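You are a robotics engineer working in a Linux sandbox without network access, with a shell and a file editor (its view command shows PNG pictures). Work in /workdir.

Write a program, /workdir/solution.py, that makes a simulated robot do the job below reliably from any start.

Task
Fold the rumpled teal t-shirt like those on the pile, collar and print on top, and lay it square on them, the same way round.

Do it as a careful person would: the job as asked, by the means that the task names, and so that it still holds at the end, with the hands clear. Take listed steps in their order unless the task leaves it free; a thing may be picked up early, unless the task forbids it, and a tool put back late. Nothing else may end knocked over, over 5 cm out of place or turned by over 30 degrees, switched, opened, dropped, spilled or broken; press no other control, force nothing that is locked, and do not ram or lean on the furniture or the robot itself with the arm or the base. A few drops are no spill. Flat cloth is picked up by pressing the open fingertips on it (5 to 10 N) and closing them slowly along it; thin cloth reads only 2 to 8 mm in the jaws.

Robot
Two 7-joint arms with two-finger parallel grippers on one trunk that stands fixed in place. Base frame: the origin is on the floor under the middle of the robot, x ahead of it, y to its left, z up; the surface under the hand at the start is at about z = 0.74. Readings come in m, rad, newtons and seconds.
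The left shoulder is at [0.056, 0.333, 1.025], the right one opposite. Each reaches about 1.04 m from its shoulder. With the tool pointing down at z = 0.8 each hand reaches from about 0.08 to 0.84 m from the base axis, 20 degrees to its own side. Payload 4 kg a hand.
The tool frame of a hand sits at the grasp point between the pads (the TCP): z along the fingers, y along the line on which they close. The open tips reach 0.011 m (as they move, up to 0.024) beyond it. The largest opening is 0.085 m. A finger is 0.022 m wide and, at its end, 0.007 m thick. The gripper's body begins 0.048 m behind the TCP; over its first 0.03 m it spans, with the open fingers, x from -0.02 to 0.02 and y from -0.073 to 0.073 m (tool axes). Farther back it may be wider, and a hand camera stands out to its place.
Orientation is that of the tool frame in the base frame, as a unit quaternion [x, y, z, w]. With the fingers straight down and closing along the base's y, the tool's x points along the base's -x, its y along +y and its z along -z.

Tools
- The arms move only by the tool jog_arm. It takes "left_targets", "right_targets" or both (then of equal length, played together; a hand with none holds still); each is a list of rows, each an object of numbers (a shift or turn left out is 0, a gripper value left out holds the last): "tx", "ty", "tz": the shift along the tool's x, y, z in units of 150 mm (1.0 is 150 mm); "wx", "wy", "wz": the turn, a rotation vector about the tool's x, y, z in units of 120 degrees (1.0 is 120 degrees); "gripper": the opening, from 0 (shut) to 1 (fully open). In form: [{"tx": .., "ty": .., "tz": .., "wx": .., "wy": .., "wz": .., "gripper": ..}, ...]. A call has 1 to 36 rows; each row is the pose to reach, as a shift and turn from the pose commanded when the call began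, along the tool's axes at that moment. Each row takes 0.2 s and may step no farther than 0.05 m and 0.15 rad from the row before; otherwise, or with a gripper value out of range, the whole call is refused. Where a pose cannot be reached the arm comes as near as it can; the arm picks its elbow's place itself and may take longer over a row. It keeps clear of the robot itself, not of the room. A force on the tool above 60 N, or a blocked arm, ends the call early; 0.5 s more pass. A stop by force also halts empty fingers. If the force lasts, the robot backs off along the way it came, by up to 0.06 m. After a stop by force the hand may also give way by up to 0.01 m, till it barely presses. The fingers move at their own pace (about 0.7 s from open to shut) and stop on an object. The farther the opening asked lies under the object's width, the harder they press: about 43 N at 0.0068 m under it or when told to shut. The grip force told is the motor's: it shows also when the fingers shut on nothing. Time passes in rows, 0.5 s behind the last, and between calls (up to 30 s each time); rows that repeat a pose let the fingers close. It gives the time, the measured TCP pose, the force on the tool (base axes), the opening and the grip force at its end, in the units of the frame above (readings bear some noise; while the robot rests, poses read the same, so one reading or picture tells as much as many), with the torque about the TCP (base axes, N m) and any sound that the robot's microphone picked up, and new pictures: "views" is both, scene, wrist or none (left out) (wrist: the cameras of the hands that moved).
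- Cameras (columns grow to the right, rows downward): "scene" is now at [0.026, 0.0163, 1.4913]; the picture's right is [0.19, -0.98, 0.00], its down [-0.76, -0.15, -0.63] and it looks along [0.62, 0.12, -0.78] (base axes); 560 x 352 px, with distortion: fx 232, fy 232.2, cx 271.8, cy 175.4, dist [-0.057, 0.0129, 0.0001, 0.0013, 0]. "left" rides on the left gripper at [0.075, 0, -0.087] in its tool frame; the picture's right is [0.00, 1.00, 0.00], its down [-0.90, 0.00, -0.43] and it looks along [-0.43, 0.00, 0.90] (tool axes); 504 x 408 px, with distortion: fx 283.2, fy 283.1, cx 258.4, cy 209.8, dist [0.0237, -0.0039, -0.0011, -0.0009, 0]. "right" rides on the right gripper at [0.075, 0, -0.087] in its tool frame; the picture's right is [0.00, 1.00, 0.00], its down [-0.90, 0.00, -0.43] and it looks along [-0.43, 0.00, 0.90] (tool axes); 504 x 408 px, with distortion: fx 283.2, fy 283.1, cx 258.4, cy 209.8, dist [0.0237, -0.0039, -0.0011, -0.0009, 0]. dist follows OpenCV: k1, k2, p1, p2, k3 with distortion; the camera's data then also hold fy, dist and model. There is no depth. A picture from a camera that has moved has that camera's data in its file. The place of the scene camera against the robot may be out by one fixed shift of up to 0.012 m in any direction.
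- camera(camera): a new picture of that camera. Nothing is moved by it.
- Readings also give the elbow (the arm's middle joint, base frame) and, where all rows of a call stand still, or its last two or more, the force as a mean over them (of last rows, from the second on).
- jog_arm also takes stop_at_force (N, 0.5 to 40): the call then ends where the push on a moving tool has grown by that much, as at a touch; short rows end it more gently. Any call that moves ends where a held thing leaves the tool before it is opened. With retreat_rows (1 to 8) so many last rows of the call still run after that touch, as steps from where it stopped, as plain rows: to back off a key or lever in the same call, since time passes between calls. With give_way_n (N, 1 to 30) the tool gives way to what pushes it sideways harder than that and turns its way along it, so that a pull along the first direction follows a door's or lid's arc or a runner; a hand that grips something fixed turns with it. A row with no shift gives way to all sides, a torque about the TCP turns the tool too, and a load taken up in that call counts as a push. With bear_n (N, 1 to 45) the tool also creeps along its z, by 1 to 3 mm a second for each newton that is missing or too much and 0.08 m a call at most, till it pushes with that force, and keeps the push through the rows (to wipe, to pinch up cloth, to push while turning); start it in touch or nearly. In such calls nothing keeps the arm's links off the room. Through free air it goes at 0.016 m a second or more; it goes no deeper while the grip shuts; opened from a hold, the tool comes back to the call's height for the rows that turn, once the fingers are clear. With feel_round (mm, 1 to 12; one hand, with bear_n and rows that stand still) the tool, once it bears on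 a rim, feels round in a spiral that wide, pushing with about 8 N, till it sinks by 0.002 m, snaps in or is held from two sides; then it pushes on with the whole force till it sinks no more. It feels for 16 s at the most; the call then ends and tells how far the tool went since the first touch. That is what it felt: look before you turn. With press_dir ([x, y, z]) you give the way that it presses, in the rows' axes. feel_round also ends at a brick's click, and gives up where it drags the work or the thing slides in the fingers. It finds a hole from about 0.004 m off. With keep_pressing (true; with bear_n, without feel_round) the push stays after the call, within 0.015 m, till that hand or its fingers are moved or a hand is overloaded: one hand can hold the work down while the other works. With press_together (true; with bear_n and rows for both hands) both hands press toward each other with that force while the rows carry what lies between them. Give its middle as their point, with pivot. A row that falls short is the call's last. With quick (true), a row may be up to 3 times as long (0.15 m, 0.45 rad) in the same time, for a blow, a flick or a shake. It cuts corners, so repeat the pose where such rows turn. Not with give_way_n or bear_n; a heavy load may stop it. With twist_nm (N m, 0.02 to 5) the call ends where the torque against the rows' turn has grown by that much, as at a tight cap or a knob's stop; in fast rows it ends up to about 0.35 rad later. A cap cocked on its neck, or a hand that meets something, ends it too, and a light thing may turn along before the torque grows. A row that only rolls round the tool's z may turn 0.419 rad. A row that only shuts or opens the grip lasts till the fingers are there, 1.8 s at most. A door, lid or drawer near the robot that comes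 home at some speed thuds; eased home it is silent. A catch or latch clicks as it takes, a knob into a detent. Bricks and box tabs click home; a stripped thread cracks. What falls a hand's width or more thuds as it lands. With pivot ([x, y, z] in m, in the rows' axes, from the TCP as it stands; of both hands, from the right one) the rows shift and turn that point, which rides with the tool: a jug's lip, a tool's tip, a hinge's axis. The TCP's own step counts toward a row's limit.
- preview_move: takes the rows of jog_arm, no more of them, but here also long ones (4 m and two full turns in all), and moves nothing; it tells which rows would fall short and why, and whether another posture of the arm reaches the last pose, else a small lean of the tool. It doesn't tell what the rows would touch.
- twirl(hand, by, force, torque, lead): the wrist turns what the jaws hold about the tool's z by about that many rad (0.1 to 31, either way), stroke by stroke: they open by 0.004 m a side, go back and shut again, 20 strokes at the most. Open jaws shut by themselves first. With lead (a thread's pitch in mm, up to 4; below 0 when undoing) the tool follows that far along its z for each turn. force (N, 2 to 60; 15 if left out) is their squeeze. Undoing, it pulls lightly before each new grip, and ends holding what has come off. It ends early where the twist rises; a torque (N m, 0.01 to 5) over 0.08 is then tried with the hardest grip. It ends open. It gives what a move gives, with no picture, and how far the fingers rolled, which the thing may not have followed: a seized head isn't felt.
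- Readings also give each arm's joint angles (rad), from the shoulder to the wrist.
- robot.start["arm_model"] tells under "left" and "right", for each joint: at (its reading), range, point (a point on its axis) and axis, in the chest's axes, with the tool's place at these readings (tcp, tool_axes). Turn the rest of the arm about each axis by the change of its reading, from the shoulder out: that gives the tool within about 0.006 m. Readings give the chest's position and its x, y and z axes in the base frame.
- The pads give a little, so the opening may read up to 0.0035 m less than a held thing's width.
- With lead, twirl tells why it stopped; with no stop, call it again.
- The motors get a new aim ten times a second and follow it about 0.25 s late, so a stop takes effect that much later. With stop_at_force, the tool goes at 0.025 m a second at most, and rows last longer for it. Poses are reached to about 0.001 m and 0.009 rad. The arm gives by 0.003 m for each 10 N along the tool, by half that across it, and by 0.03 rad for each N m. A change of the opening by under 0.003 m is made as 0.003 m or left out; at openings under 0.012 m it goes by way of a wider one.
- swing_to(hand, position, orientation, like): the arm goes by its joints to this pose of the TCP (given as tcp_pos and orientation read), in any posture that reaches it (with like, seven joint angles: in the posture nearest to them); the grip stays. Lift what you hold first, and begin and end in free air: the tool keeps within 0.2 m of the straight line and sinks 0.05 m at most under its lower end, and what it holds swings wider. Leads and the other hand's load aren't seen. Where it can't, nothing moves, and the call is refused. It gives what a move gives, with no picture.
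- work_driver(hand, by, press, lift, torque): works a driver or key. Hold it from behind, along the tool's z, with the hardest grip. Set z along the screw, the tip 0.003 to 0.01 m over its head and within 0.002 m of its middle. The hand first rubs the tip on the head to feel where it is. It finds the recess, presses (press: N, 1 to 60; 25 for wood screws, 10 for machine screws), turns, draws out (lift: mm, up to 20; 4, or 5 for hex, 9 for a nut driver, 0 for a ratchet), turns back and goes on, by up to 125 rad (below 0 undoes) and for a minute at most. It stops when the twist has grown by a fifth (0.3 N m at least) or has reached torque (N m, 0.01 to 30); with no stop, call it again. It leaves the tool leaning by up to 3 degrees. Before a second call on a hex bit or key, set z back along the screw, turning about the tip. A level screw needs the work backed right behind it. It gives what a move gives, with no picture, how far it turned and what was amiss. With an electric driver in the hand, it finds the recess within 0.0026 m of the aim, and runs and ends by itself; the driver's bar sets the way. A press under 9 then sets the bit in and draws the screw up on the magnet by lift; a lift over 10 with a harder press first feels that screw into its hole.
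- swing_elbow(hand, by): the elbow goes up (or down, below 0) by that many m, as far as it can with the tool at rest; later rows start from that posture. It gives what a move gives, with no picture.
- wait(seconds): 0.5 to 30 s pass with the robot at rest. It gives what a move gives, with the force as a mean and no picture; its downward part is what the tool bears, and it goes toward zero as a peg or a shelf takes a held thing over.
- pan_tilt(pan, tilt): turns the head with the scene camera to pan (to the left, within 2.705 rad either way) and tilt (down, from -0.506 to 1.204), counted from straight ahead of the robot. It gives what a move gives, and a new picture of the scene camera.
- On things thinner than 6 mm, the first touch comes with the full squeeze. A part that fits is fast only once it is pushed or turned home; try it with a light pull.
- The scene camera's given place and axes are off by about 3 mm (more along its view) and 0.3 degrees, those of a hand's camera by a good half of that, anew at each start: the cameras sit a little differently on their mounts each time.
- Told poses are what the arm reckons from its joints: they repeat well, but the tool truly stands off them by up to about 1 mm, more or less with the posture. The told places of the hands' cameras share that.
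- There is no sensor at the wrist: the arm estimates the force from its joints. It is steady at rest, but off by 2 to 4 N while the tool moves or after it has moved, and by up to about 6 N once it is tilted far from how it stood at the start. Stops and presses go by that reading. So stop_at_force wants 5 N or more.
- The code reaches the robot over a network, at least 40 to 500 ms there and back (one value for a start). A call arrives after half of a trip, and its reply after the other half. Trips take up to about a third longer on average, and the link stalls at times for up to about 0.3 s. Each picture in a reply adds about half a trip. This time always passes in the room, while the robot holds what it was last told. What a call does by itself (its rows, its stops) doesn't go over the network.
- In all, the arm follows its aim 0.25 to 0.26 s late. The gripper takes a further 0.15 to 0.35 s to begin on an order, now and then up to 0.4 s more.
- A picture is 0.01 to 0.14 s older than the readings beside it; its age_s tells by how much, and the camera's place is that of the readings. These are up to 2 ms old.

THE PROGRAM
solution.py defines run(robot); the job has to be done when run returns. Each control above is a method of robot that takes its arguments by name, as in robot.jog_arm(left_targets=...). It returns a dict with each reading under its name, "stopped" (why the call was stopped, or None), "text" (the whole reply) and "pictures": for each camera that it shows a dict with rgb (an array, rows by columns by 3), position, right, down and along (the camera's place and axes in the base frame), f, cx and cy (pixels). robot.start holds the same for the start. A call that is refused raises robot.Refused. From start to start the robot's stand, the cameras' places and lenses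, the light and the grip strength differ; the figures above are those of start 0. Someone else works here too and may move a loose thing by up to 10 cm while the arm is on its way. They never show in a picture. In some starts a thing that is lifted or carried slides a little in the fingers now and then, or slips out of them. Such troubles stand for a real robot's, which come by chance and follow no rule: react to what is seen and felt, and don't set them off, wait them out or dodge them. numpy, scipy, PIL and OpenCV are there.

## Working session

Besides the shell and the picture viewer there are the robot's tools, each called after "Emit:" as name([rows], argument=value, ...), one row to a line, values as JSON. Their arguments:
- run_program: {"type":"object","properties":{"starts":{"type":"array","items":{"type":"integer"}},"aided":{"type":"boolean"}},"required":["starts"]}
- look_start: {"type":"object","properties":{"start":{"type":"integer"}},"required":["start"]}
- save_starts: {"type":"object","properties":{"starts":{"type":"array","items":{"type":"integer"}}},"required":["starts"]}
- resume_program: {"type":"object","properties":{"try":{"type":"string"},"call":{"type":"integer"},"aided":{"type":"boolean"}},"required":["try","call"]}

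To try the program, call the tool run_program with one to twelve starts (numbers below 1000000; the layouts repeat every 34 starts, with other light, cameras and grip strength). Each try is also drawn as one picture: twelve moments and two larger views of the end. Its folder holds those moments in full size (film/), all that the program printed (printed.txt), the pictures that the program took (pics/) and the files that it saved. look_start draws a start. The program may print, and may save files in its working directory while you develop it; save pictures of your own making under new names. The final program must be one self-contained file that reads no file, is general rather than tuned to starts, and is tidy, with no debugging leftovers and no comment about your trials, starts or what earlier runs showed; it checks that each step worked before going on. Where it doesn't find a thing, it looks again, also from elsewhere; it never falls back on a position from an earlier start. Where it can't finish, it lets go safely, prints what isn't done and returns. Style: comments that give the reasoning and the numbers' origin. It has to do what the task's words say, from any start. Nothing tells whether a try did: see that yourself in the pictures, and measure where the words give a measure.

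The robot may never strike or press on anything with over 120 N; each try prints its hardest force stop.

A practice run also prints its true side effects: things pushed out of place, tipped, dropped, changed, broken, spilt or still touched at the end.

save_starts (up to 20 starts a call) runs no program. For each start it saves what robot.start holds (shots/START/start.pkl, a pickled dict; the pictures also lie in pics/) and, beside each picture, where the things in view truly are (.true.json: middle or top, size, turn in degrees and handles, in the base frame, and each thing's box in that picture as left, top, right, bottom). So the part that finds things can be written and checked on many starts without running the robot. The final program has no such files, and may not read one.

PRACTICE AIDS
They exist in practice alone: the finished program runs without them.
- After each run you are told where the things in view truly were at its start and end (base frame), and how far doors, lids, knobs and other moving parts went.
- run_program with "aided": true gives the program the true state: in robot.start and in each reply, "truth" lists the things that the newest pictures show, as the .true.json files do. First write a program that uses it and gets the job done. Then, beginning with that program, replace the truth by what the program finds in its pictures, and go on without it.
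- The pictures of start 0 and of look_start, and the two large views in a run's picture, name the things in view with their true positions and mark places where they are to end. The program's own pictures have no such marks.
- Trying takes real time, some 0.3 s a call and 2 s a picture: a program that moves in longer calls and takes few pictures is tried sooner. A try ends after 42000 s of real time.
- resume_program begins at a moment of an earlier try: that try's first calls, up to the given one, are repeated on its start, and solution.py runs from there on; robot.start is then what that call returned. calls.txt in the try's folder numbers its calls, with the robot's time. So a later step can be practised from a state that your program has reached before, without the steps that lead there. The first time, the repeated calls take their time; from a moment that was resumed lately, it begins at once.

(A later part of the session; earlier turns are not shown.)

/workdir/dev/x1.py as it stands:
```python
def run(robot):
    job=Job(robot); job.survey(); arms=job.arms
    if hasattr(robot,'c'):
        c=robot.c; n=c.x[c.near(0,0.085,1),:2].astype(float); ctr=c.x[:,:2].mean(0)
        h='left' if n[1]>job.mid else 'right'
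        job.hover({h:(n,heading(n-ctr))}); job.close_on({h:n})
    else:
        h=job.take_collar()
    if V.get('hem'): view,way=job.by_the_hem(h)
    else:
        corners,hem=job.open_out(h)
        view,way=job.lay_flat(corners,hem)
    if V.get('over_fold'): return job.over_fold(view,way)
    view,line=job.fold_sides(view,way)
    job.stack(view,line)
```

View /workdir/dev/t.png

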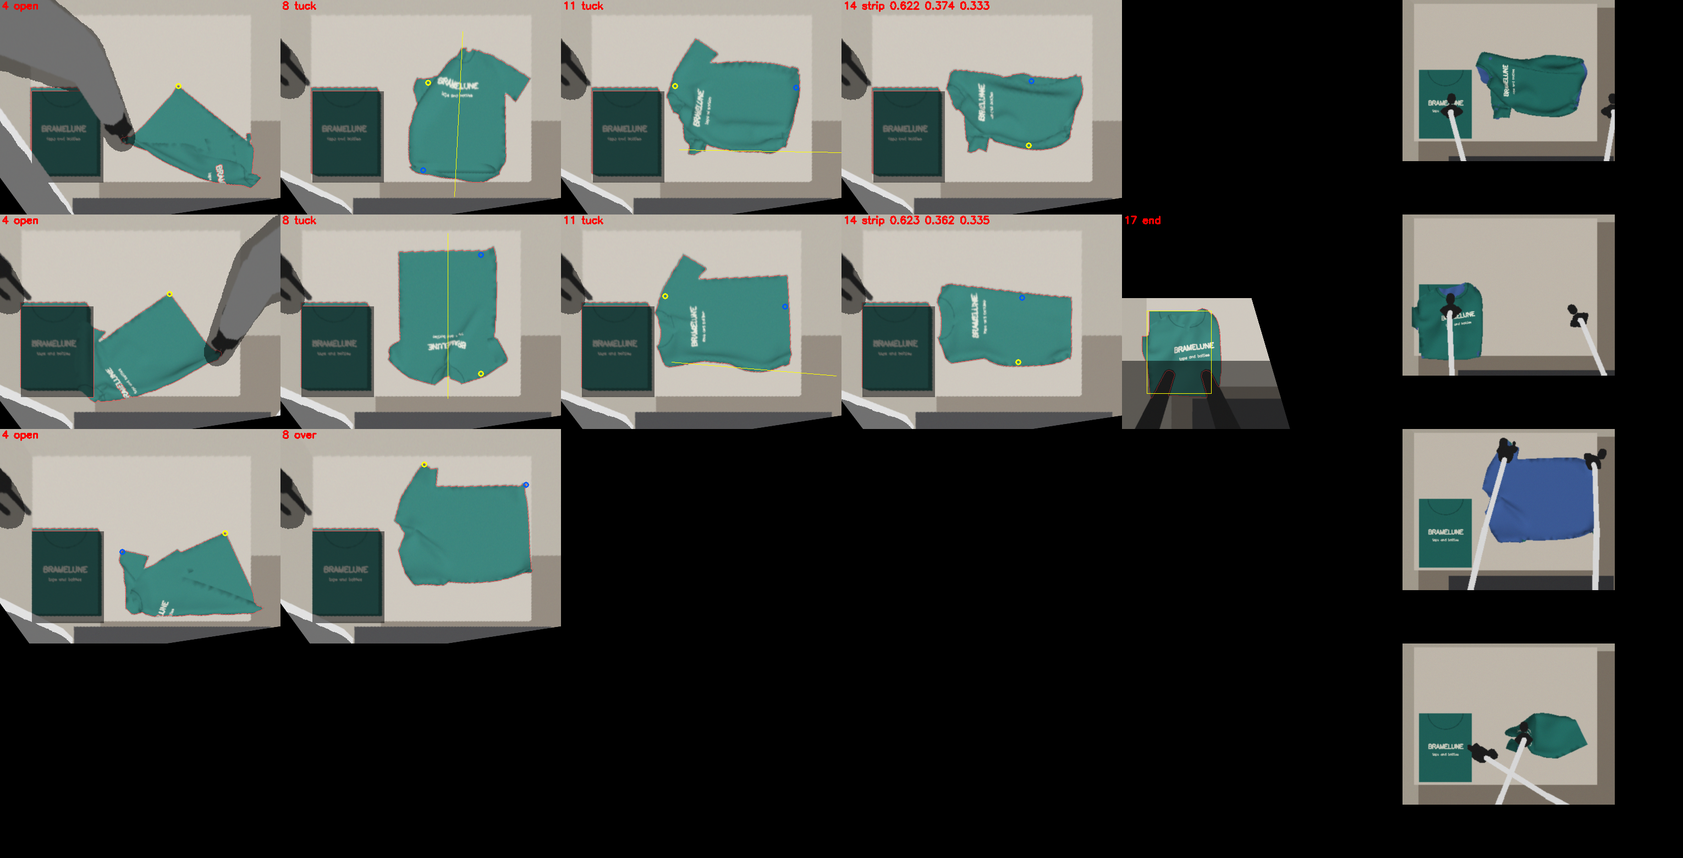

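```bash
cd /workdir/dev && cat run.py j.py && cat mock.py && ls ../runs ../shots | head -80
```

```text
import sys,os,shutil,time,json,numpy as np
from PIL import Image
import mock
def play(src,start=1,heap=0,name=None,V=None,**kw):
    out=f'/tmp/m/{name or f"{start}_{heap}"}'; shutil.rmtree(out,ignore_errors=True); os.makedirs(out+'/pics')
    r=mock.Robot(start,heap,out,**kw); g={'__name__':'sol'}; os.chdir(out)
    exec(compile(src,'sol','exec'),g)
    if V: g['V'].update(V)
    so=sys.stdout; sys.stdout=open('printed.txt','w',1); t=time.time()
    try: g['run'](r)
    except BaseException:
        import traceback; traceback.print_exc(file=sys.stdout)
    print('END clock',round(r.clock),'active',round(r.active),'real',round(time.time()-t)); sys.stdout=so
    if r.film: r.savefilm('film.png')
    Image.fromarray(r.top()).save('top.png'); np.save('x.npy',r.c.x)
    return r
def cat(*fs): return '\n'.join(open(os.path.join(mock.HERE,f)).read() for f in fs)
def _one(a): play(*a[0],**a[1]); return 0
def many(jobs):
    from multiprocessing import Pool
    with Pool(2) as p: p.map(_one,jobs,1)
def sheet(paths,out,cols=4,scale=1):
    ims=[Image.open(p).convert('RGB') if os.path.exists(p) else None for p in paths]; w=max(i.width for i in ims if i); h=max(i.height for i in ims if i)
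    S=Image.new('RGB',(w*cols,h*-(-len(ims)//cols)))
    for k,i in enumerate(ims):
        if i: S.paste(i,(w*(k%cols),h*(k//cols)))
    S.resize((int(S.width*scale),int(S.height*scale)),Image.LANCZOS).save(out)
from run import *
import glob
J=((1,0,{'hem':1}),(3,1,{'hem':1}),(4,2,{'over_fold':1}),(0,3,{'sink':0.0075,'full':1}))
many([((cat('core.py','dbg.py','work.py','x1.py'),s,h),dict(V=V,bend=0.02)) for s,h,V in J])
P=[]
for s,h,V in J:
    print(open(f'/tmp/m/{s}_{h}/printed.txt').read()); f=[a for a in sorted(glob.glob(f'/tmp/m/{s}_{h}/n*.png')) if a.split('_')[-1][:-4] in('open','over','tuck','strip','end')]; P+=(f+['']*5)[:5]+[f'/tmp/m/{s}_{h}/top.png']
sheet(P,'/workdir/dev/t.png',6,0.55)
"""Local stand-in for the robot: same API, own cloth model and renderer."""
import numpy as np, cv2, math, pickle, json, os, time, copy
from PIL import Image
from scipy.spatial.transform import Rotation as Rot
from scipy.spatial import ConvexHull
import cloth as CL
from cloth import Cloth, v4, raster, F, I
from kin import Arm
HERE=os.path.dirname(os.path.abspath(__file__))
class Refused(Exception): pass
def tipx(w): return 0.011+0.0571*(math.sqrt(1-((w/2-0.0051)/0.0571)**2)-0.7556)
rv=lambda v:Rot.from_rotvec(v).as_matrix()
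H=('left','right')
def texture(S):
    t=np.zeros((800,800,3),np.uint8); t[:]=(34,104,96)
    cv2.putText(t,'BRAMELUNE',(305,190),0,1.05,(215,220,205),5); cv2.putText(t,'taps and bottles',(328,228),0,0.55,(215,220,205),2)
    cv2.ellipse(t,(400,0),(95,85),0,0,180,(25,80,75),3)
    return t
def tube(a,b,r,n=8):
    d=b-a; u=np.cross(d,[0.3,0.5,0.8]); u/=np.linalg.norm(u); w=np.cross(d/np.linalg.norm(d),u); d1=d/np.linalg.norm(d)
    ring=np.array([u*math.cos(t)+w*math.sin(t) for t in np.arange(n)*2*math.pi/n])*r
    cs=[(a-d1*r*0.8,0.2)]+[(a+d*s,1) for s in np.linspace(0,1,5)]+[(b+d1*r*0.8,0.2)]
    V=np.vstack([c+ring*k for c,k in cs]); T=[]
    for s in range(len(cs)-1):
        for i in range(n): j=(i+1)%n; T+=[(s*n+i,s*n+j,s*n+n+i),(s*n+j,s*n+n+j,s*n+n+i)]
    return V,np.array(T)
def segdist(a,b,c,d):
    t=np.linspace(0,1,7)[:,None]; P=a+(b-a)*t; e=d-c; u=np.clip((P-c)@e/(e@e),0,1)[:,None]
    return np.linalg.norm(P-c-u*e,axis=1).min()
class Robot:
    Refused=Refused
    def __init__(s,start=1,heap=0,out=None,aided=False,nocloth=False,slip=0.,**kw):
        s.rng=np.random.default_rng(start*100+(heap or 0)); d=pickle.load(open(f'{HERE}/../shots/{start%34}/start.pkl','rb'))
        tr=json.load(open(f'{HERE}/../shots/{start%34}/pics/000_scene.true.json'))['things']
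        s.pile=np.array(tr[1]['centre'][:2]); s.x0=s.pile[0]-0.204; s.y0=s.pile[1]-0.826; s.aided=aided; s.out=out; s.nocloth=nocloth; s.slip=slip
        s.model=d['arm_model']; s.arm={h:Arm(s.model[h],np.array(d['chest position'])) for h in H}; s.q={h:s.arm[h].at.copy() for h in H}
        s.pose={h:s.arm[h].fk(s.q[h])[:2] for h in H}; s.cmd=dict(s.pose); s.w={h:0.085 for h in H}; s.aim=dict(s.w); s.force={h:0. for h in H}; s.hold={h:None for h in H}
        s.head=list(d['head pan, tilt']); s.f=d['pictures']['scene']['f']; s.clock=0.; s.quiet=9.; s.active=0.; s.n=0; s.film=[]; s.warned=set(); s.nextfilm=0; s.events=[]
        s.camerr=np.array([0.006,-0.007,0.004])+s.rng.normal(0,0.002,3)
        s.c=c=Cloth(**kw); s.tex=texture(c.S); s.setboxes()
        hp=pickle.load(open(f'{HERE}/heaps.pkl','rb')) if heap is not None else None
        if hp is not None:
            x=hp[heap%len(hp)].copy(); x[:,:2]-=x[:,:2].mean(0); n=x[c.neck,:2]; t=np.array(tr[0]['neck'][:2])-tr[0]['centre'][:2]
            c.x[:,:3]=x@rv([0,0,math.atan2(t[1],t[0])-math.atan2(n[1],n[0])]).T+[*tr[0]['centre'][:2],0]
        s.start=s.reply(None,['scene','right','left']); s.start['arm_model']=s.model
    def setboxes(s):
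        x0,y0,p=s.x0,s.y0,s.pile
        s.B=[((x0,y0,0.715),(x0+0.75,y0+1,0.74),s.c.mut),((p[0]-0.186,p[1]-0.143,0.73),(p[0]+0.186,p[1]+0.143,0.779),0.6),((-1,y0+1.01,0),(2,2,3),0.4),((x0+0.76,-2,0),(2,2,3),0.4),((-2,-2,-1),(2,2,0),0.5),((-0.2,-0.45,0.72),(0.17,0.45,0.74),0.4)]
        s.c.boxes(s.B)
    def surf(s,p):
        return max([hi[2] for lo,hi,m in s.B[:2] if lo[0]<p[0]<hi[0] and lo[1]<p[1]<hi[1]],default=0)
    def sink(s,p,R,w):
        tips=[p+R@[a,b,tipx(w)] for a in(-0.011,0.011) for b in(-w/2-0.004,w/2+0.004)]
        return max(s.surf(t)-t[2] for t in tips)
    def warn(s,m):
        k=(m[:18],s.n)
        if k not in s.warned: s.warned.add(k); s.events.append((round(s.clock,1),m)); print(f'  !!MOCK {s.clock:.1f} {m}')
    def links(s,h):
        p,R,P,A=s.arm[h].fk(s.q[h]); p,R=s.pose[h]; w=s.w[h]
        L=[(P[1],P[3],0.055),(P[3],P[5],0.047),(P[5],p-R[:,2]*0.15,0.046),(p+R@[0,-0.03-w/4,-0.065],p+R@[0,0.03+w/4,-0.065],0.022),(p-R[:,2]*0.15,p-R[:,2]*0.09,0.04),(p+R@[0.075,0,-0.105],p+R@[0.06,0,-0.16],0.022)]
        return L+[(p+R@[0,k*(w/2+0.006),tipx(w)-0.006],p+R@[0,k*(w/2+0.01),-0.05],0.008) for k in(-1,1)]
    def check(s):
        L={h:s.links(h) for h in H}
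        for h in H:
            for k,(a,b,r) in enumerate(L[h]):
                for e in(a,b):
                    if e[1]+r>s.y0+1.01 or e[0]+r>s.x0+0.76: s.warn(f'wall {h} link {k}')
                    if k<6 and e[2]-r<s.surf(e): s.warn(f'table {h} link {k}')
                if k>0 and segdist(a,b,np.array([-0.04,0,0.8]),np.array([-0.02,0,1.5]))<r+0.07: s.warn(f'head {h} link {k}')
        d=min((segdist(a,b,c,e)-r-q,i,j) for i,(a,b,r) in enumerate(L['left'][:6]) for j,(c,e,q) in enumerate(L['right'][:6]))
        if d[0]<0.015: s.warn(f'arms close together {d}')
    def tick(s,goal,dt=0.2):
        """goal: {hand:(p,R)}; hands go there in dt"""
        old=dict(s.pose); w0=dict(s.w); c=s.c; s.over=0
        for h in H:
            floor=0.003 if s.hold[h] is not None and len(s.hold[h][0]) else 0.
            s.w[h]+=np.clip(max(s.aim[h],floor)-s.w[h],-0.12*dt,0.12*dt)
            p,R=goal.get(h,s.cmd[h]); pen=max(0,s.sink(p,R,s.w[h])); s.force[h]=pen*4000+(4 if pen>0 else 0)
            if s.force[h]>60: s.warn(f'force {h} {s.force[h]:.0f}')
            p=p+[0,0,pen]
            if np.abs(p-old[h][0]).max()>1e-5 or np.abs(R-old[h][1]).max()>1e-5:
                s.q[h],e=s.arm[h].ik(s.q[h],p,R)
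                if e>0.003: s.warn(f'short {h} {e:.3f} at {p.round(2)} q {s.q[h].round(2)}'); p,R=s.arm[h].fk(s.q[h])[:2]
            s.pose[h]=(p,R)
        s.check(); s.clock+=dt
        if s.nocloth: return
        near=any(np.linalg.norm(c.x[:,:3]-(s.pose[h][0]+s.pose[h][1][:,2]*0.01),axis=1).min()<0.06 for h in H)
        if near: s.quiet=0
        if s.quiet>0.6: return
        s.active+=dt; n=max(1,round(dt/0.008)); caps={h:s.links(h)[2:] for h in H}; back=c.x.copy()
        for h in H:
            p,R=old[h]
            if s.w[h]<w0[h]-1e-6 and s.hold[h] is None and s.aim[h]<0.03 or s.hold[h] is None and s.w[h]<w0[h]-1e-6 and s.force[h]>0:
                l=(c.x[:,:3]-p)@R; t=tipx(w0[h]); sel=np.where((np.abs(l[:,0])<0.0135)&(np.abs(l[:,1])<w0[h]/2+0.006)&(l[:,2]<t+0.003)&(l[:,2]>-0.03)&(c.w>0))[0]
                a=l[sel]; b=a.copy(); b[:,1]*=0.06; hgt=t-a[:,2]
                ymax=np.abs(a[:,1]).max(initial=0); b[:,2]=tipx(0)-np.minimum(0.05,hgt+0.8*(ymax-np.abs(a[:,1])))
                if len(sel): c.w[sel]=0; s.hold[h]=(sel,a,b,w0[h])
            elif s.hold[h] is not None and (s.w[h]>w0[h]+1e-6 or s.w[h]<0.004 and s.pose[h][0][2]>0.85 and s.rng.random()<s.slip*dt):
                if s.w[h]<=w0[h]+1e-6: s.warn(f'slip {h}'); s.slipped=True
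                c.w[s.hold[h][0]]=1; s.hold[h]=None
        ws={h:Rot.from_matrix(old[h][1].T@s.pose[h][1]).as_rotvec() for h in H}
        for i in range(n):
            u=(i+1)/n; C=[];Rr=[]
            for h in H:
                p=old[h][0]+(s.pose[h][0]-old[h][0])*u; w=w0[h]+(s.w[h]-w0[h])*u; vel=(s.pose[h][0]-old[h][0])/dt
                if s.hold[h] is not None:
                    R=old[h][1]@rv(ws[h]*u); sel,a,b,wa=s.hold[h]; k=min(1,(wa-w)/(wa-0.003)); l=a+(b-a)*k
                    c.kv[sel,:3]=(l@R.T+p-c.x[sel,:3])/0.008
                if near:
                    for j,(a,b,r) in enumerate(caps[h]):
                        if j>=4 and (s.hold[h] is not None or w<0.012): continue
                        C.append((a-vel*dt*(1-i/n),b-a,vel)); Rr.append(r)
            c.caps(np.array(C).reshape(-1,3,3),Rr); c.advance()
        s.quiet=s.quiet+dt if np.percentile(np.abs(c.x-back).max(1),99)<0.004*dt else 0
        if all(s.hold[h] is not None for h in H):
            a,b=(s.hold[h][0] for h in H); rest=np.linalg.norm(c.U[a,None,:2]-c.U[None,b,:2],axis=2); cur=np.linalg.norm(c.x[a,None,:3]-c.x[None,b,:3],axis=2)
            s.over=(cur-rest).max()-0.01
            if (cur-rest).max()>0.06: s.warn(f'overstretched by {(cur-rest).max():.3f}')
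        if s.out and s.active>=s.nextfilm: s.nextfilm=s.active+1.; s.film.append(s.shot())
    def shot(s,big=1):
        o=np.array([0.15,-1.15,1.6]); al=np.array([0.55,0.1,0.9])-o; al/=np.linalg.norm(al); r=np.cross(al,[0,0,1]); r/=np.linalg.norm(r)
        im=s.render(dict(position=o,right=r,down=np.cross(al,r),along=al,f=290*big,fy=290*big,cx=130*big,cy=110*big),260*big,220*big,True)
        cv2.putText(im,f'{s.clock:.0f}',(2,12),0,0.45,(255,0,0)); return im
    def render(s,p,W,Hh,thin=False):
        o=p['position']; M=np.array([p['right'],p['down'],p['along']]); u,v=np.meshgrid((np.arange(W)-p['cx'])/p['f'],(np.arange(Hh)-p['cy'])/p['fy'])
        D=(np.stack([u,v,np.ones_like(u)],-1)@M).astype(F); D[np.abs(D)<1e-7]=1e-7; Z=np.zeros((Hh,W),F); im=np.zeros((Hh,W,3),F)
        for k,((lo,hi,m),col) in enumerate(zip(s.B,[(190,182,170),(30,92,86),(160,153,140),(165,158,145),(120,110,98),(50,50,52)])):
            t0=(np.array(lo,F)-o.astype(F))/D; t1=(np.array(hi,F)-o.astype(F))/D; tn=np.minimum(t0,t1).max(-1); hit=(tn<np.maximum(t0,t1).min(-1))&(tn>0); hit&=1/np.maximum(tn,1e-6)>Z
            Z[hit]=1/tn[hit]; im[hit]=col
            if k==1:
                P=o+D[hit]*tn[hit][:,None]; im[hit]=s.tex[np.clip(((hi[0]-P[:,0])*1000).astype(int),0,799),np.clip(((s.pile[1]-P[:,1])*1000+400).astype(int),0,799)]*np.where(P[:,2:]>0.778,0.9,0.6)
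        O=np.zeros((Hh,W,4),F); ID=np.full((Hh,W),-1,I); c=s.c
        def draw(V,T,A,id0):
            l=(V-o)@M.T; z=np.where(l[:,2]>0.02,1/np.maximum(l[:,2],0.02),-1)
            raster(len(T),np.ascontiguousarray(T,I),v4(np.c_[l[:,0]*z*p['f']+p['cx'],l[:,1]*z*p['fy']+p['cy'],z]),A,W,Hh,Z,O,ID,id0)
        CL.normals(c.n,c.x,c.nrm,len(c.T),c.T); light=np.abs(c.nrm[:,:3]@[-0.35,-0.3,0.89])
        draw(c.x[:,:3],c.T,v4(np.c_[c.U[:,:2],light]),0)
        for h in H:
            for j,(a,b,r) in enumerate(s.links(h)):
                if j==5 and p.get('hand')==h: continue
                V,T=tube(a,b,r*(0.3 if thin and j<3 else 1)); draw(V,T,v4(np.c_[np.full(len(V),215. if j<3 else 28.),np.zeros((len(V),2))]),100000)
        m=(ID>=0)&(ID<100000); a=O[m]; col=s.tex[np.clip((a[:,1]*1000).astype(int),0,799),np.clip((a[:,0]*1000+400).astype(int),0,799)].astype(F)
        col[c.side[ID[m]]==1]=(34,104,96) if not thin else (60,90,150); im[m]=col*(0.5+0.55*a[:,2:3]); m=ID>=100000; im[m]=O[m][:,:1]
        im=cv2.GaussianBlur(im,(0,0),0.6)+s.rng.normal(0,1.5,im.shape).astype(F)
        return np.clip(im,0,255).astype(np.uint8)
    def picture(s,name):
        if name=='scene':
            pan,t=s.head; al=np.array([math.cos(t)*math.cos(pan),math.cos(t)*math.sin(pan),-math.sin(t)]); r=np.array([math.sin(pan),-math.cos(pan),0]); dn=np.cross(al,r)
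            p=dict(position=np.array([0,0,1.548])+al*0.06+dn*0.014,right=r,down=dn,along=al,f=s.f,fy=s.f,cx=272.,cy=175.); W,Hh=560,352; err=s.camerr
        else:
            t,R=s.pose[name]; p=dict(position=t+R@[0.075,0,-0.087],right=R[:,1],down=R@[-0.902,0,-0.432],along=R@[-0.432,0,0.902],f=283.2,fy=283.2,cx=258.,cy=210.,hand=name); W,Hh=504,408; err=0
        p['rgb']=s.render(p,W,Hh); p['position']=p['position']+err; p.update(dist=np.zeros(5),model='radial',age_s=0.03)
        if s.out:
            Image.fromarray(p['rgb']).save(f'{s.out}/pics/{s.n:03d}_{name}.png'); json.dump({k:(v.tolist() if isinstance(v,np.ndarray) else v) for k,v in p.items() if k!='rgb'},open(f'{s.out}/pics/{s.n:03d}_{name}.json','w'))
        return p
    def truth(s):
        c=s.c; x=c.x[:,:3].astype(float); r=lambda a:np.round(a,3).tolist()
        return [dict(name='teal t-shirt',centre=r(x.mean(0)),corners=[],top_z=r(x[:,2].max()),own_corners=r(x[c.corner]),neck=r(x[c.neck])),dict(name='folded teal t-shirt',centre=[*r(s.pile),0.769])]
    def reply(s,stopped,cams=()):
        d=dict(stopped=stopped,text='',clock=round(s.clock,1))
        for h in H:
            p,R=s.pose[h]; d.update({h+'_tcp_pos':p.round(4).tolist(),h+'_orientation':Rot.from_matrix(R).as_quat().round(4).tolist(),h+'_wrist_force':(s.rng.normal(0,1,3)+[0,0,s.force[h]]).round(1).tolist(),
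                h+'_opening':round(float(s.w[h]),4),h+'_grasp_force':33. if s.aim[h]<0.002 else 0.1,h+'_joint angles':s.q[h].round(3).tolist(),h+'_elbow':s.arm[h].fk(s.q[h])[2][3].round(3).tolist()})
        d['chest position']=[0,0,1.025]; d['head pan, tilt']=list(s.head); d['pictures']={c:s.picture(c) for c in cams}
        if s.aided and cams: d['truth']=s.truth()
        s.n+=1; return d
    def jog_arm(s,left_targets=None,right_targets=None,views=None,stop_at_force=None,bear_n=None,quick=False):
        rows={h:r for h,r in zip(H,(left_targets,right_targets)) if r}; n=len(next(iter(rows.values()))); P={}
        if not 1<=n<=36 or any(len(r)!=n for r in rows.values()): raise Refused('row count')
        for h,rs in rows.items():
            p0,R0=s.cmd[h]; P[h]=[(p0,R0,None)]
            for r in rs:
                p=p0+R0@np.array([r.get(k,0) for k in('tx','ty','tz')])*0.15; R=R0@rv(np.array([r.get(k,0) for k in('wx','wy','wz')])*2*math.pi/3); k=3 if quick else 1
                w=Rot.from_matrix(P[h][-1][1].T@R).as_rotvec()
                if np.linalg.norm(p-P[h][-1][0])>0.05*k or np.linalg.norm(w)>(0.15*k if np.linalg.norm(w[:2])>1e-3 or quick else 0.419) or not 0<=r.get('gripper',0)<=1: raise Refused(f'row {len(P[h])} steps farther than a row can')
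                P[h].append((p,R,r.get('gripper')))
        stopped=None; s.slipped=False; s.tick({},0.1)
        for i in range(1,n+1):
            for h in P:
                if P[h][i][2] is not None: s.aim[h]=P[h][i][2]*0.085
                p,R=P[h][i][:2]
                if bear_n: p=p+R[:,2]*(0.0005-s.sink(p,R,s.w[h]))/max(0.3,-R[2,2])
                if stop_at_force and s.sink(p,R,s.w[h])>0: p=p+[0,0,s.sink(p,R,s.w[h])-0.0003]; stopped=f'stopped in row {i} ({h} hand): the force on the tool changed by as much as was asked'
                s.cmd[h]=(p,R)
            s.tick({h:s.cmd[h] for h in P})
            if all(np.abs(P[h][i][0]-P[h][i-1][0]).max()<1e-6 for h in P):
                while any(abs(s.w[h]-s.aim[h])>0.0035 for h in P): s.tick({})
            if stop_at_force and s.over>0.004: stopped='the force on the tool changed by as much as was asked'
            if s.slipped: stopped='a held thing left the tool'
            if stopped: break
        s.tick({},0.24); s.tick({},0.24)
        for h in P:
            if np.linalg.norm(s.pose[h][0]-s.cmd[h][0])>0.02: s.cmd[h]=s.pose[h]
        return s.reply(stopped,(['scene'] if views in('both','scene') else [])+(list(P) if views in('both','wrist') else []))
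    def swing_to(s,hand,position,orientation,like=None):
        R=Rot.from_quat(orientation).as_matrix(); q,e=s.arm[hand].ik(like,np.array(position),R,200)
        if e>0.003: raise Refused('no posture')
        s.q[hand]=q; s.cmd[hand]=s.pose[hand]=(np.array(position),R); s.clock+=8; return s.reply(None)
    def wait(s,seconds):
        for i in range(round(seconds/0.2)): s.tick({})
        return s.reply(None)
    def camera(s,camera): s.tick({},0.2); return s.reply(None,[camera])
    def pan_tilt(s,pan,tilt):
        s.head=[pan,tilt]
        for i in range(7): s.tick({})
        return s.reply(None,['scene'])
    def top(s,res=0.003):
        p=dict(position=np.array([s.x0+0.33,s.y0+0.48,10.74]),right=np.array([0,-1.,0]),down=np.array([-1.,0,0]),along=np.array([0,0,-1.]),f=10/res,fy=10/res,cx=0.58/res,cy=0.44/res)
        return s.render(p,int(1.16/res),int(0.88/res),True)
    def savefilm(s,path,n=40,lo=0,hi=None):
        f=s.film[lo:hi]; f=[f[int(i)] for i in np.linspace(0,len(f)-1,min(n,len(f)))]; f+=[f[0]*0]*(-len(f)%8)
        Image.fromarray(np.vstack([np.hstack(f[i:i+8]) for i in range(0,len(f),8)])).save(path)
def make_heaps(k=4,**kw):
    out=[]
    for seed in range(k):
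        rng=np.random.default_rng(seed); c=Cloth(**kw); c.x[:,2]+=0.745; c.boxes([((-2,-2,0.6),(2,2,0.74),0.7)])
        uv=[(0.0,0.47),(0.05,0.42),(-0.1,0.3),(0.15,0.5)][seed%4]; g=np.hypot(c.U[:,0]-uv[0],c.U[:,1]-uv[1])<0.02; c.w[g]=0
        for i in range(int(8.5/0.008)):
            t=i*0.008; ctr=c.x[g,:3].mean(0); vz=0.3 if t<2 else 0 if t<3 else -0.125 if t<7 else 0; om=(1.5 if 3.5<t<7 else 0)
            c.kv[g,:3]=np.array([0,0,vz])+np.cross([0,0,om],c.x[g,:3]-ctr)+(0.05*np.array([math.cos(2*t+seed),math.sin(2*t+seed),0]) if 3.5<t<7 else 0)
            if t>7: c.w[:]=1
            c.advance()
        out.append(c.x[:,:3].copy())
    pickle.dump(out,open(f'{HERE}/heaps.pkl','wb'))
if __name__=='__main__':
    make_heaps()
    ims=[]
    for k in range(4): r=Robot(1,k); ims.append(r.start['pictures']['scene']['rgb']); print(r.truth()[0])
    Image.fromarray(np.vstack([np.hstack(ims[:2]),np.hstack(ims[2:])])).save('t.png')
../runs:
002_start1
004_start1
005_start1
005_start12
005_start13
005_start3
005_start4
005_start7
006_start1
006_start3
006_start4
006_start5
006_start7

../shots:
0
1
10
11
12
13
14
15
16
17
18
19
2
20
21
22
23
24
25
26
27
28
29
3
30
31
32
33
34
35
4
5
6
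7
8
9
```

```bash
cd /workdir/runs && ls 005_start1 005_start1/pics 005_start1/film 006_start1; cat 005_start1/calls.txt | head -40; cat 005_start1/printed.txt | head -40
```

```text
005_start1:
calls.txt
film
film.png
pics
printed.txt
solution.py

005_start1/film:
00_0s.png
01_2s.png
02_2s.png
03_5s.png
04_5s.png
05_13s.png
06_13s.png
07_19s.png
08_19s.png
09_27s.png
10_27s.png
11_27s.png

005_start1/pics:
000_left.json
000_left.png
000_right.json
000_right.png
000_scene.json
000_scene.png
001_scene.json
001_scene.png
002_left.json
002_left.png
002_right.json
002_right.png
002_scene.json
002_scene.png
004_right.json
004_right.png
005_right.json
005_right.png
007_right.json
007_right.png
007_scene.json
007_scene.png
008_left.json
008_left.png
009_right.json
009_right.png
009_scene.json
009_scene.png

006_start1:
calls.txt
film
film.png
log.pkl
pics
printed.txt
solution.py
1 1.5 s pan_tilt
2 5.3 s jog_arm
3 7.7 s jog_arm
4 9.2 s jog_arm
5 13.0 s jog_arm
6 18.6 s jog_arm
7 19.3 s camera
8 26.7 s jog_arm
T0 1798600094.1759908
[1.5 | 4] pan L[0.4874, 0.2415, 0.993] F[0.3, -0.1, -0.1] o0.0851 R[0.5267, -0.1338, 0.9871] F[-0.2, 0.1, 0.0] o0.0851 
[5.3 | 15] above L[0.3507, 0.3633, 1.0836] F[-0.1, 1.8, 1.3] o0.0851 R[0.544, -0.1056, 0.9357] F[0.5, 0.0, 1.1] o0.0541 stopped in row 7 (left hand): the arm was blocked; the commanded pose is now the measured one
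   off left 0.1485 0.494 clock: 5.3; left_tcp_pos: [0.3507, 0.3633, 1.0836]; left_orientation: [-0.004, 0.947, -0.248, 0.206]; left_wrist_force: [-0.1, 1.8, 1.3]; left_torque: [-0.07, 0.1, -0.18]; left_opening: 0.0851; left_grasp_force: 0.1; left_joint angles: [-2.014, 0.763, -2.066, 2.032, 0.208, 1.04, 3.04]; left_elbow: [-0.076, 
   off right 0.0429 0.497 clock: 5.3; left_tcp_pos: [0.3507, 0.3633, 1.0836]; left_orientation: [-0.004, 0.947, -0.248, 0.206]; left_wrist_force: [-0.1, 1.8, 1.3]; left_torque: [-0.07, 0.1, -0.18]; left_opening: 0.0851; left_grasp_force: 0.1; left_joint angles: [-2.014, 0.763, -2.066, 2.032, 0.208, 1.04, 3.04]; left_elbow: [-0.076, 
   TRUTH {'name': 'teal t-shirt', 'centre': [0.512, 0.024, 0.781], 'corners': [[0.403, -0.008, 0.771], [0.573, -0.103, 0.742], [0.625, 0.061, 0.751], [0.486, 0.167, 0.753]], 'top_z': 0.881, 'own_corners': [[0.489, 0.165, 0.742], [0.528, 0.031, 0.741], [0.404, 0.066, 0.743], [0.55, 0.121, 0.741]], 'lies_open': 0.13, 'neck': [0.566, -0.105, 0.749]}
[7.7 | 40] down L[0.3499, 0.3628, 1.0833] F[-0.3, 1.6, 1.1] o0.0851 R[0.5584, -0.0869, 0.7714] F[0.8, 1.1, 2.4] o0.0453 
[9.2 | 89] press L[0.3498, 0.3626, 1.0833] F[-0.3, 1.6, 1.1] o0.0851 R[0.5604, -0.0843, 0.7677] F[0.4, 2.9, 9.6] o0.046 
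   off right 0.0081 0.015 clock: 9.2; left_tcp_pos: [0.3498, 0.3626, 1.0833]; left_orientation: [-0.003, 0.947, -0.248, 0.205]; left_wrist_force: [-0.3, 1.6, 1.1]; left_torque: [-0.09, 0.14, -0.15]; left_opening: 0.0851; left_grasp_force: 0.0; left_joint angles: [-2.014, 0.763, -2.068, 2.032, 0.208, 1.044, 3.04]; left_elbow: [-0.076
[13.0 | 292] close L[0.3496, 0.3626, 1.0833] F[-0.3, 1.6, 1.2] o0.0851 R[0.5616, -0.0855, 0.7707] F[0.8, 0.9, 21.0] o0.0064 
   off right 0.0087 0.012 clock: 13.0; left_tcp_pos: [0.3496, 0.3626, 1.0833]; left_orientation: [-0.003, 0.947, -0.248, 0.205]; left_wrist_force: [-0.3, 1.6, 1.2]; left_mean force: [-0.27, 1.56, 1.16]; left_torque: [-0.09, 0.15, -0.14]; left_opening: 0.0851; left_grasp_force: 0.1; left_joint angles: [-2.012, 0.761, -2.068, 2.032, 0
   TRUTH {'name': 'teal t-shirt', 'centre': [0.513, 0.022, 0.78], 'corners': [[0.403, -0.009, 0.772], [0.563, -0.109, 0.741], [0.625, 0.061, 0.751], [0.486, 0.167, 0.753]], 'top_z': 0.88, 'own_corners': [[0.489, 0.165, 0.742], [0.528, 0.031, 0.741], [0.404, 0.065, 0.744], [0.55, 0.121, 0.741]], 'lies_open': 0.13, 'neck': [0.567, -0.101, 0.744]}
[18.6 | 681] up L[0.3499, 0.3628, 1.0832] F[-0.2, 1.2, 0.9] o0.0851 R[0.6099, -0.0442, 1.5642] F[-0.8, 2.2, -4.3] o0.0048 
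   off right 0.0195 0.025 clock: 18.6; left_tcp_pos: [0.3499, 0.3628, 1.0832]; left_orientation: [-0.004, 0.947, -0.248, 0.205]; left_wrist_force: [-0.2, 1.2, 0.9]; left_torque: [-0.06, 0.14, -0.11]; left_opening: 0.0851; left_grasp_force: 0.0; left_joint angles: [-2.014, 0.761, -2.068, 2.032, 0.208, 1.044, 3.04]; left_elbow: [-0.07
   TRUTH {'name': 'teal t-shirt', 'centre': [0.636, 0.005, 1.346], 'corners': [[0.572, 0.092, 1.058], [0.572, -0.085, 1.286], [0.709, -0.077, 1.281], [0.671, 0.094, 1.051]], 'top_z': 1.574, 'own_corners': [[0.671, 0.094, 1.051], [0.558, 0.065, 1.033], [0.679, 0.025, 1.306], [0.678, -0.066, 1.286]], 'lies_open': 0.09, 'neck': [0.632, -0.037, 1.537]}
[18.6 | 718] cam L[0.3499, 0.3628, 1.0832] F[-0.2, 1.2, 0.9] o0.0851 R[0.6099, -0.0442, 1.5642] F[-0.8, 2.2, -4.3] o0.0048 
[26.7 | 1121] lay L[0.3499, 0.3627, 1.0832] F[-0.8, 0.9, 0.7] o0.0851 R[0.5021, -0.398, 0.9987] F[-0.5, 0.4, -0.5] o0.0044 
   TRUTH {'name': 'teal t-shirt', 'centre': [0.491, -0.27, 0.816], 'corners': [[0.445, -0.006, 0.748], [0.462, -0.42, 0.87], [0.537, -0.395, 0.806], [0.546, 0.024, 0.764]], 'top_z': 1.007, 'own_corners': [[0.528, 0.04, 0.754], [0.476, -0.026, 0.742], [0.52, -0.286, 0.746], [0.524, -0.311, 0.741]], 'lies_open': 0.18, 'neck': [0.482, -0.404, 0.94]}
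T1 1798601215.3462791
```

View /workdir/start0/pics/000_scene.png

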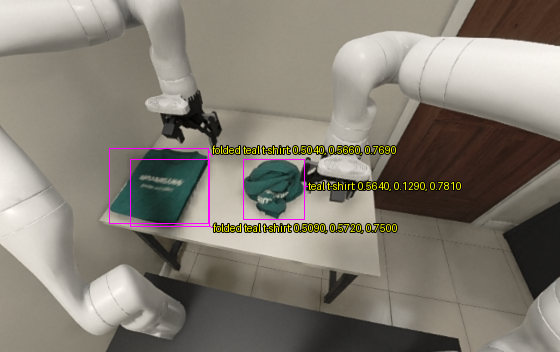

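View /workdir/runs/005_start1/film.png

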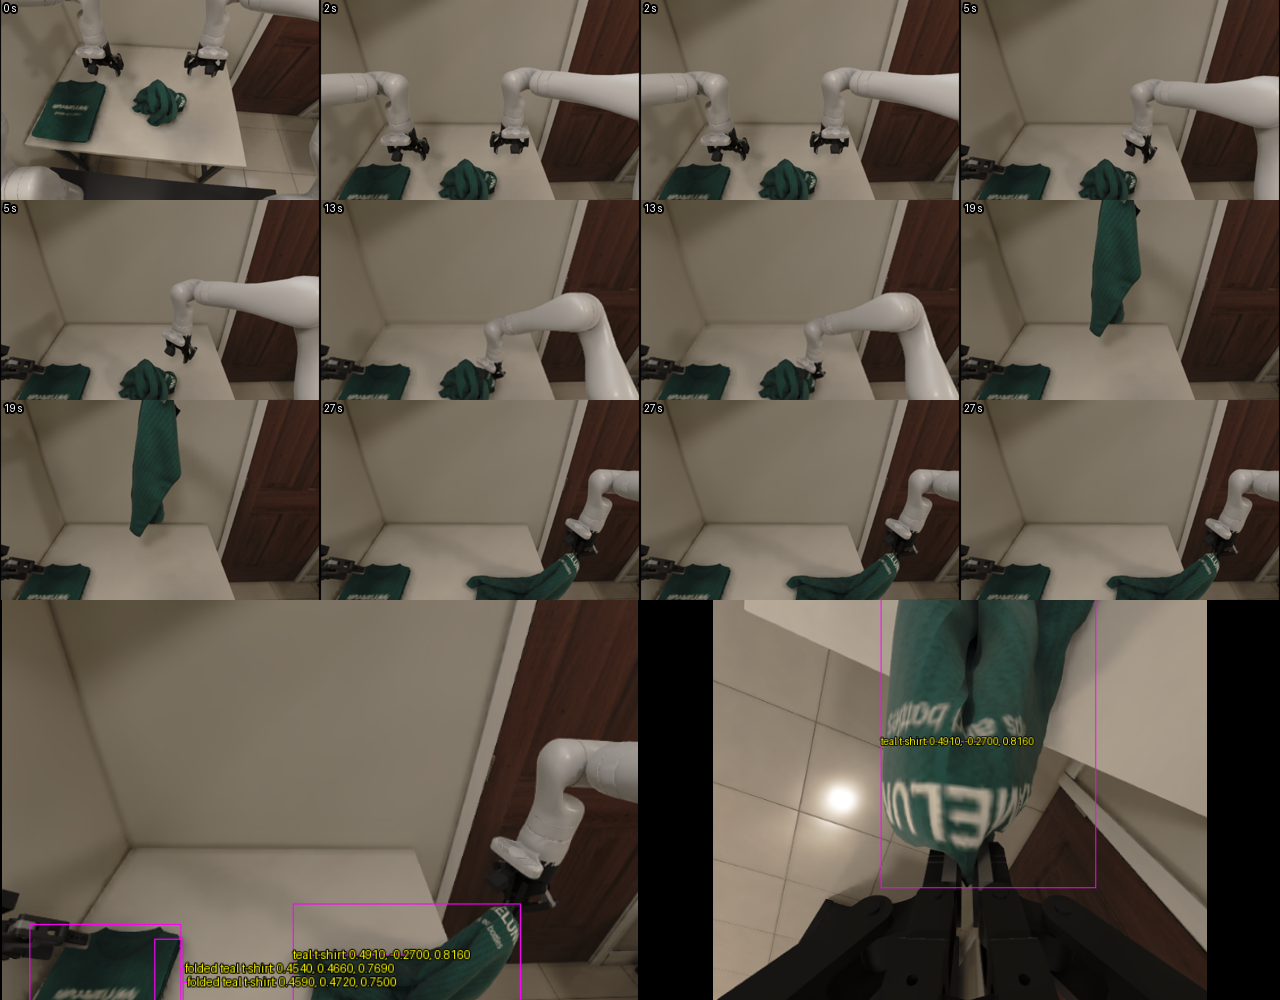

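```bash
cd /workdir/runs && for s in 3 4 7 12 13; do echo == $s; grep -v "^   off" 005_start$s/printed.txt | cut -c1-330 | tail -9; done
```

```text
== 3
[7.7 | 59] press L[0.3255, 0.3836, 1.1036] F[-0.1, 1.7, 0.4] o0.0853 R[0.596, -0.019, 0.7662] F[0.5, 0.1, 7.3] o0.046 
[10.8 | 179] close L[0.3254, 0.3835, 1.1036] F[-0.2, 1.8, 0.4] o0.0853 R[0.5961, -0.0194, 0.768] F[-0.3, 0.5, 13.6] o0.0027 
   TRUTH {'name': 'teal t-shirt', 'centre': [0.519, 0.078, 0.78], 'corners': [[0.402, 0.158, 0.742], [0.438, -0.011, 0.751], [0.612, -0.028, 0.743], [0.584, 0.17, 0.793]], 'top_z': 0.879, 'own_corners': [[0.611, -0.03, 0.746], [0.507, 0.063, 0.741], [0.632, 0.094, 0.742], [0.532, -0.027, 0.741]], 'lies_open': 0.13, 'neck': [0.40
[16.7 | 520] up L[0.3257, 0.3833, 1.1034] F[-0.3, 2.1, 0.1] o0.0853 R[0.6072, -0.0367, 1.7397] F[-2.1, 2.6, -0.1] o0.0023 
   TRUTH {'name': 'teal t-shirt', 'centre': [0.63, -0.015, 1.444], 'corners': [[0.559, -0.062, 1.167], [0.665, -0.109, 1.321], [0.725, 0.039, 1.296], [0.578, 0.047, 1.377]], 'top_z': 1.762, 'own_corners': [[0.634, -0.043, 1.751], [0.672, -0.103, 1.327], [0.618, -0.038, 1.066], [0.68, -0.06, 1.68]], 'lies_open': 0.07, 'neck': [0.
[16.7 | 534] cam L[0.3257, 0.3833, 1.1034] F[-0.3, 2.1, 0.1] o0.0853 R[0.6072, -0.0367, 1.7397] F[-2.1, 2.6, -0.1] o0.0023 
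[23.3 | 831] lay L[0.3257, 0.3831, 1.1035] F[-0.4, 1.6, 0.1] o0.0853 R[0.4987, -0.4003, 1.0] F[0.2, 0.4, 1.5] o0.0023 
   TRUTH {'name': 'teal t-shirt', 'centre': [0.518, -0.258, 0.798], 'corners': [[0.516, -0.015, 0.745], [0.485, -0.432, 0.846], [0.535, -0.443, 0.919], [0.608, -0.001, 0.747]], 'top_z': 0.988, 'own_corners': [[0.51, -0.415, 0.978], [0.564, -0.253, 0.741], [0.569, -0.014, 0.741], [0.529, -0.437, 0.892]], 'lies_open': 0.19, 'neck'
T1 1798600924.4538677
== 4
[9.4 | 112] press L[0.3416, 0.3638, 1.1144] F[-2.0, 0.7, 1.5] o0.0853 R[0.565, 0.0013, 0.7652] F[1.3, -0.1, 9.2] o0.0532 
[22.2 | 952] close L[0.3415, 0.3635, 1.1145] F[-1.9, 0.6, 1.6] o0.0853 R[0.5637, -0.0012, 0.7708] F[-1.4, -4.7, 19.1] o0.0044 
   TRUTH {'name': 'teal t-shirt', 'centre': [0.472, 0.025, 0.778], 'corners': [[0.364, -0.032, 0.747], [0.506, -0.117, 0.753], [0.573, 0.076, 0.774], [0.395, 0.147, 0.742]], 'top_z': 0.871, 'own_corners': [[0.504, -0.114, 0.742], [0.453, 0.017, 0.741], [0.574, -0.004, 0.741], [0.438, -0.076, 0.741]], 'lies_open': 0.13, 'neck': [
[28.4 | 1223] up L[0.3417, 0.3639, 1.1144] F[-0.8, 0.0, 1.5] o0.0853 R[0.6024, -0.0443, 1.738] F[0.8, 1.4, -1.6] o0.0036 
   TRUTH {'name': 'teal t-shirt', 'centre': [0.624, -0.024, 1.432], 'corners': [[0.59, 0.06, 1.36], [0.585, -0.121, 1.399], [0.688, -0.148, 1.272], [0.675, 0.071, 1.437]], 'top_z': 1.748, 'own_corners': [[0.557, 0.011, 1.431], [0.564, -0.067, 1.653], [0.625, -0.041, 1.714], [0.595, -0.04, 1.046]], 'lies_open': 0.08, 'neck': [0.6
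[28.4 | 1238] cam L[0.3417, 0.3639, 1.1144] F[-0.8, 0.0, 1.5] o0.0853 R[0.6024, -0.0443, 1.738] F[0.8, 1.4, -1.6] o0.0036 
[36.8 | 1396] lay L[0.3418, 0.3641, 1.1144] F[-2.2, 0.6, 1.7] o0.0853 R[0.5017, -0.395, 0.9985] F[0.5, 0.9, -1.1] o0.002 
   TRUTH {'name': 'teal t-shirt', 'centre': [0.523, -0.162, 0.773], 'corners': [[0.473, -0.42, 0.792], [0.559, -0.412, 0.77], [0.581, 0.122, 0.745], [0.436, 0.125, 0.75]], 'top_z': 0.991, 'own_corners': [[0.475, -0.4, 0.69], [0.532, -0.394, 0.837], [0.591, 0.017, 0.741], [0.59, -0.093, 0.741]], 'lies_open': 0.29, 'neck': [0.51, 
T1 1798601490.1748326
== 7
  File "solution.py", line 35, in play
    rep=s.took(s.r.jog_arm(**a,**kw),tag)
               ~~~~~~~~~~~^^^^^^^^^^
           ~~~~~~~~~~~~^^
Refused: row 1 steps farther than a row can; nothing moved
== 12
  File "solution.py", line 35, in play
    rep=s.took(s.r.jog_arm(**a,**kw),tag)
               ~~~~~~~~~~~^^^^^^^^^^
           ~~~~~~~~~~~~^^
Refused: row 1 steps farther than a row can; nothing moved
== 13
[10.6 | 124] press L[0.4463, 0.1527, 0.7686] F[-0.3, 1.1, 17.1] o0.0468 R[0.2508, -0.4491, 1.1506] F[-2.6, 0.5, 1.2] o0.0851 
[14.3 | 398] close L[0.4471, 0.1517, 0.7733] F[-0.6, 3.1, 41.5] o0.0088 R[0.2502, -0.4493, 1.1505] F[-2.6, 0.6, 1.2] o0.0851 
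   TRUTH {'name': 'teal t-shirt', 'centre': [0.516, 0.079, 0.777], 'corners': [[0.415, 0.174, 0.742], [0.425, -0.007, 0.751], [0.595, -0.047, 0.752], [0.592, 0.163, 0.788]], 'top_z': 0.878, 'own_corners': [[0.59, -0.046, 0.742], [0.505, 0.063, 0.741], [0.633, 0.08, 0.743], [0.518, -0.029, 0.741]], 'lies_open': 0.13, 'neck': [0.4
[19.0 | 756] up L[0.6155, 0.0499, 1.5565] F[-1.9, -1.8, -1.1] o0.0068 R[0.251, -0.449, 1.1504] F[-2.5, 0.5, 1.1] o0.0851 
   TRUTH {'name': 'teal t-shirt', 'centre': [0.669, 0.008, 1.381], 'corners': [[0.597, -0.072, 1.382], [0.739, -0.077, 1.371], [0.754, 0.08, 1.144], [0.65, 0.116, 1.366]], 'top_z': 1.593, 'own_corners': [[0.658, -0.045, 1.086], [0.683, 0.023, 1.087], [0.621, -0.02, 1.314], [0.631, -0.081, 1.326]], 'lies_open': 0.08, 'neck': [0.6
[19.0 | 765] cam L[0.6155, 0.0499, 1.5565] F[-1.9, -1.8, -1.1] o0.0068 R[0.251, -0.449, 1.1504] F[-2.5, 0.5, 1.1] o0.0851 
[25.3 | 1111] lay L[0.5019, 0.3962, 0.9976] F[-0.5, -2.7, -0.1] o0.0065 R[0.251, -0.4491, 1.1504] F[-2.9, 1.2, 1.3] o0.0851 
   TRUTH {'name': 'teal t-shirt', 'centre': [0.537, 0.303, 0.82], 'corners': [[0.435, 0.398, 0.932], [0.594, 0.041, 0.754], [0.659, 0.121, 0.75], [0.541, 0.423, 0.86]], 'top_z': 0.996, 'own_corners': [[0.594, 0.041, 0.754], [0.568, 0.119, 0.742], [0.479, 0.274, 0.741], [0.474, 0.234, 0.748]], 'lies_open': 0.17, 'neck': [0.449, 0
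T1 1798601205.3264112
```

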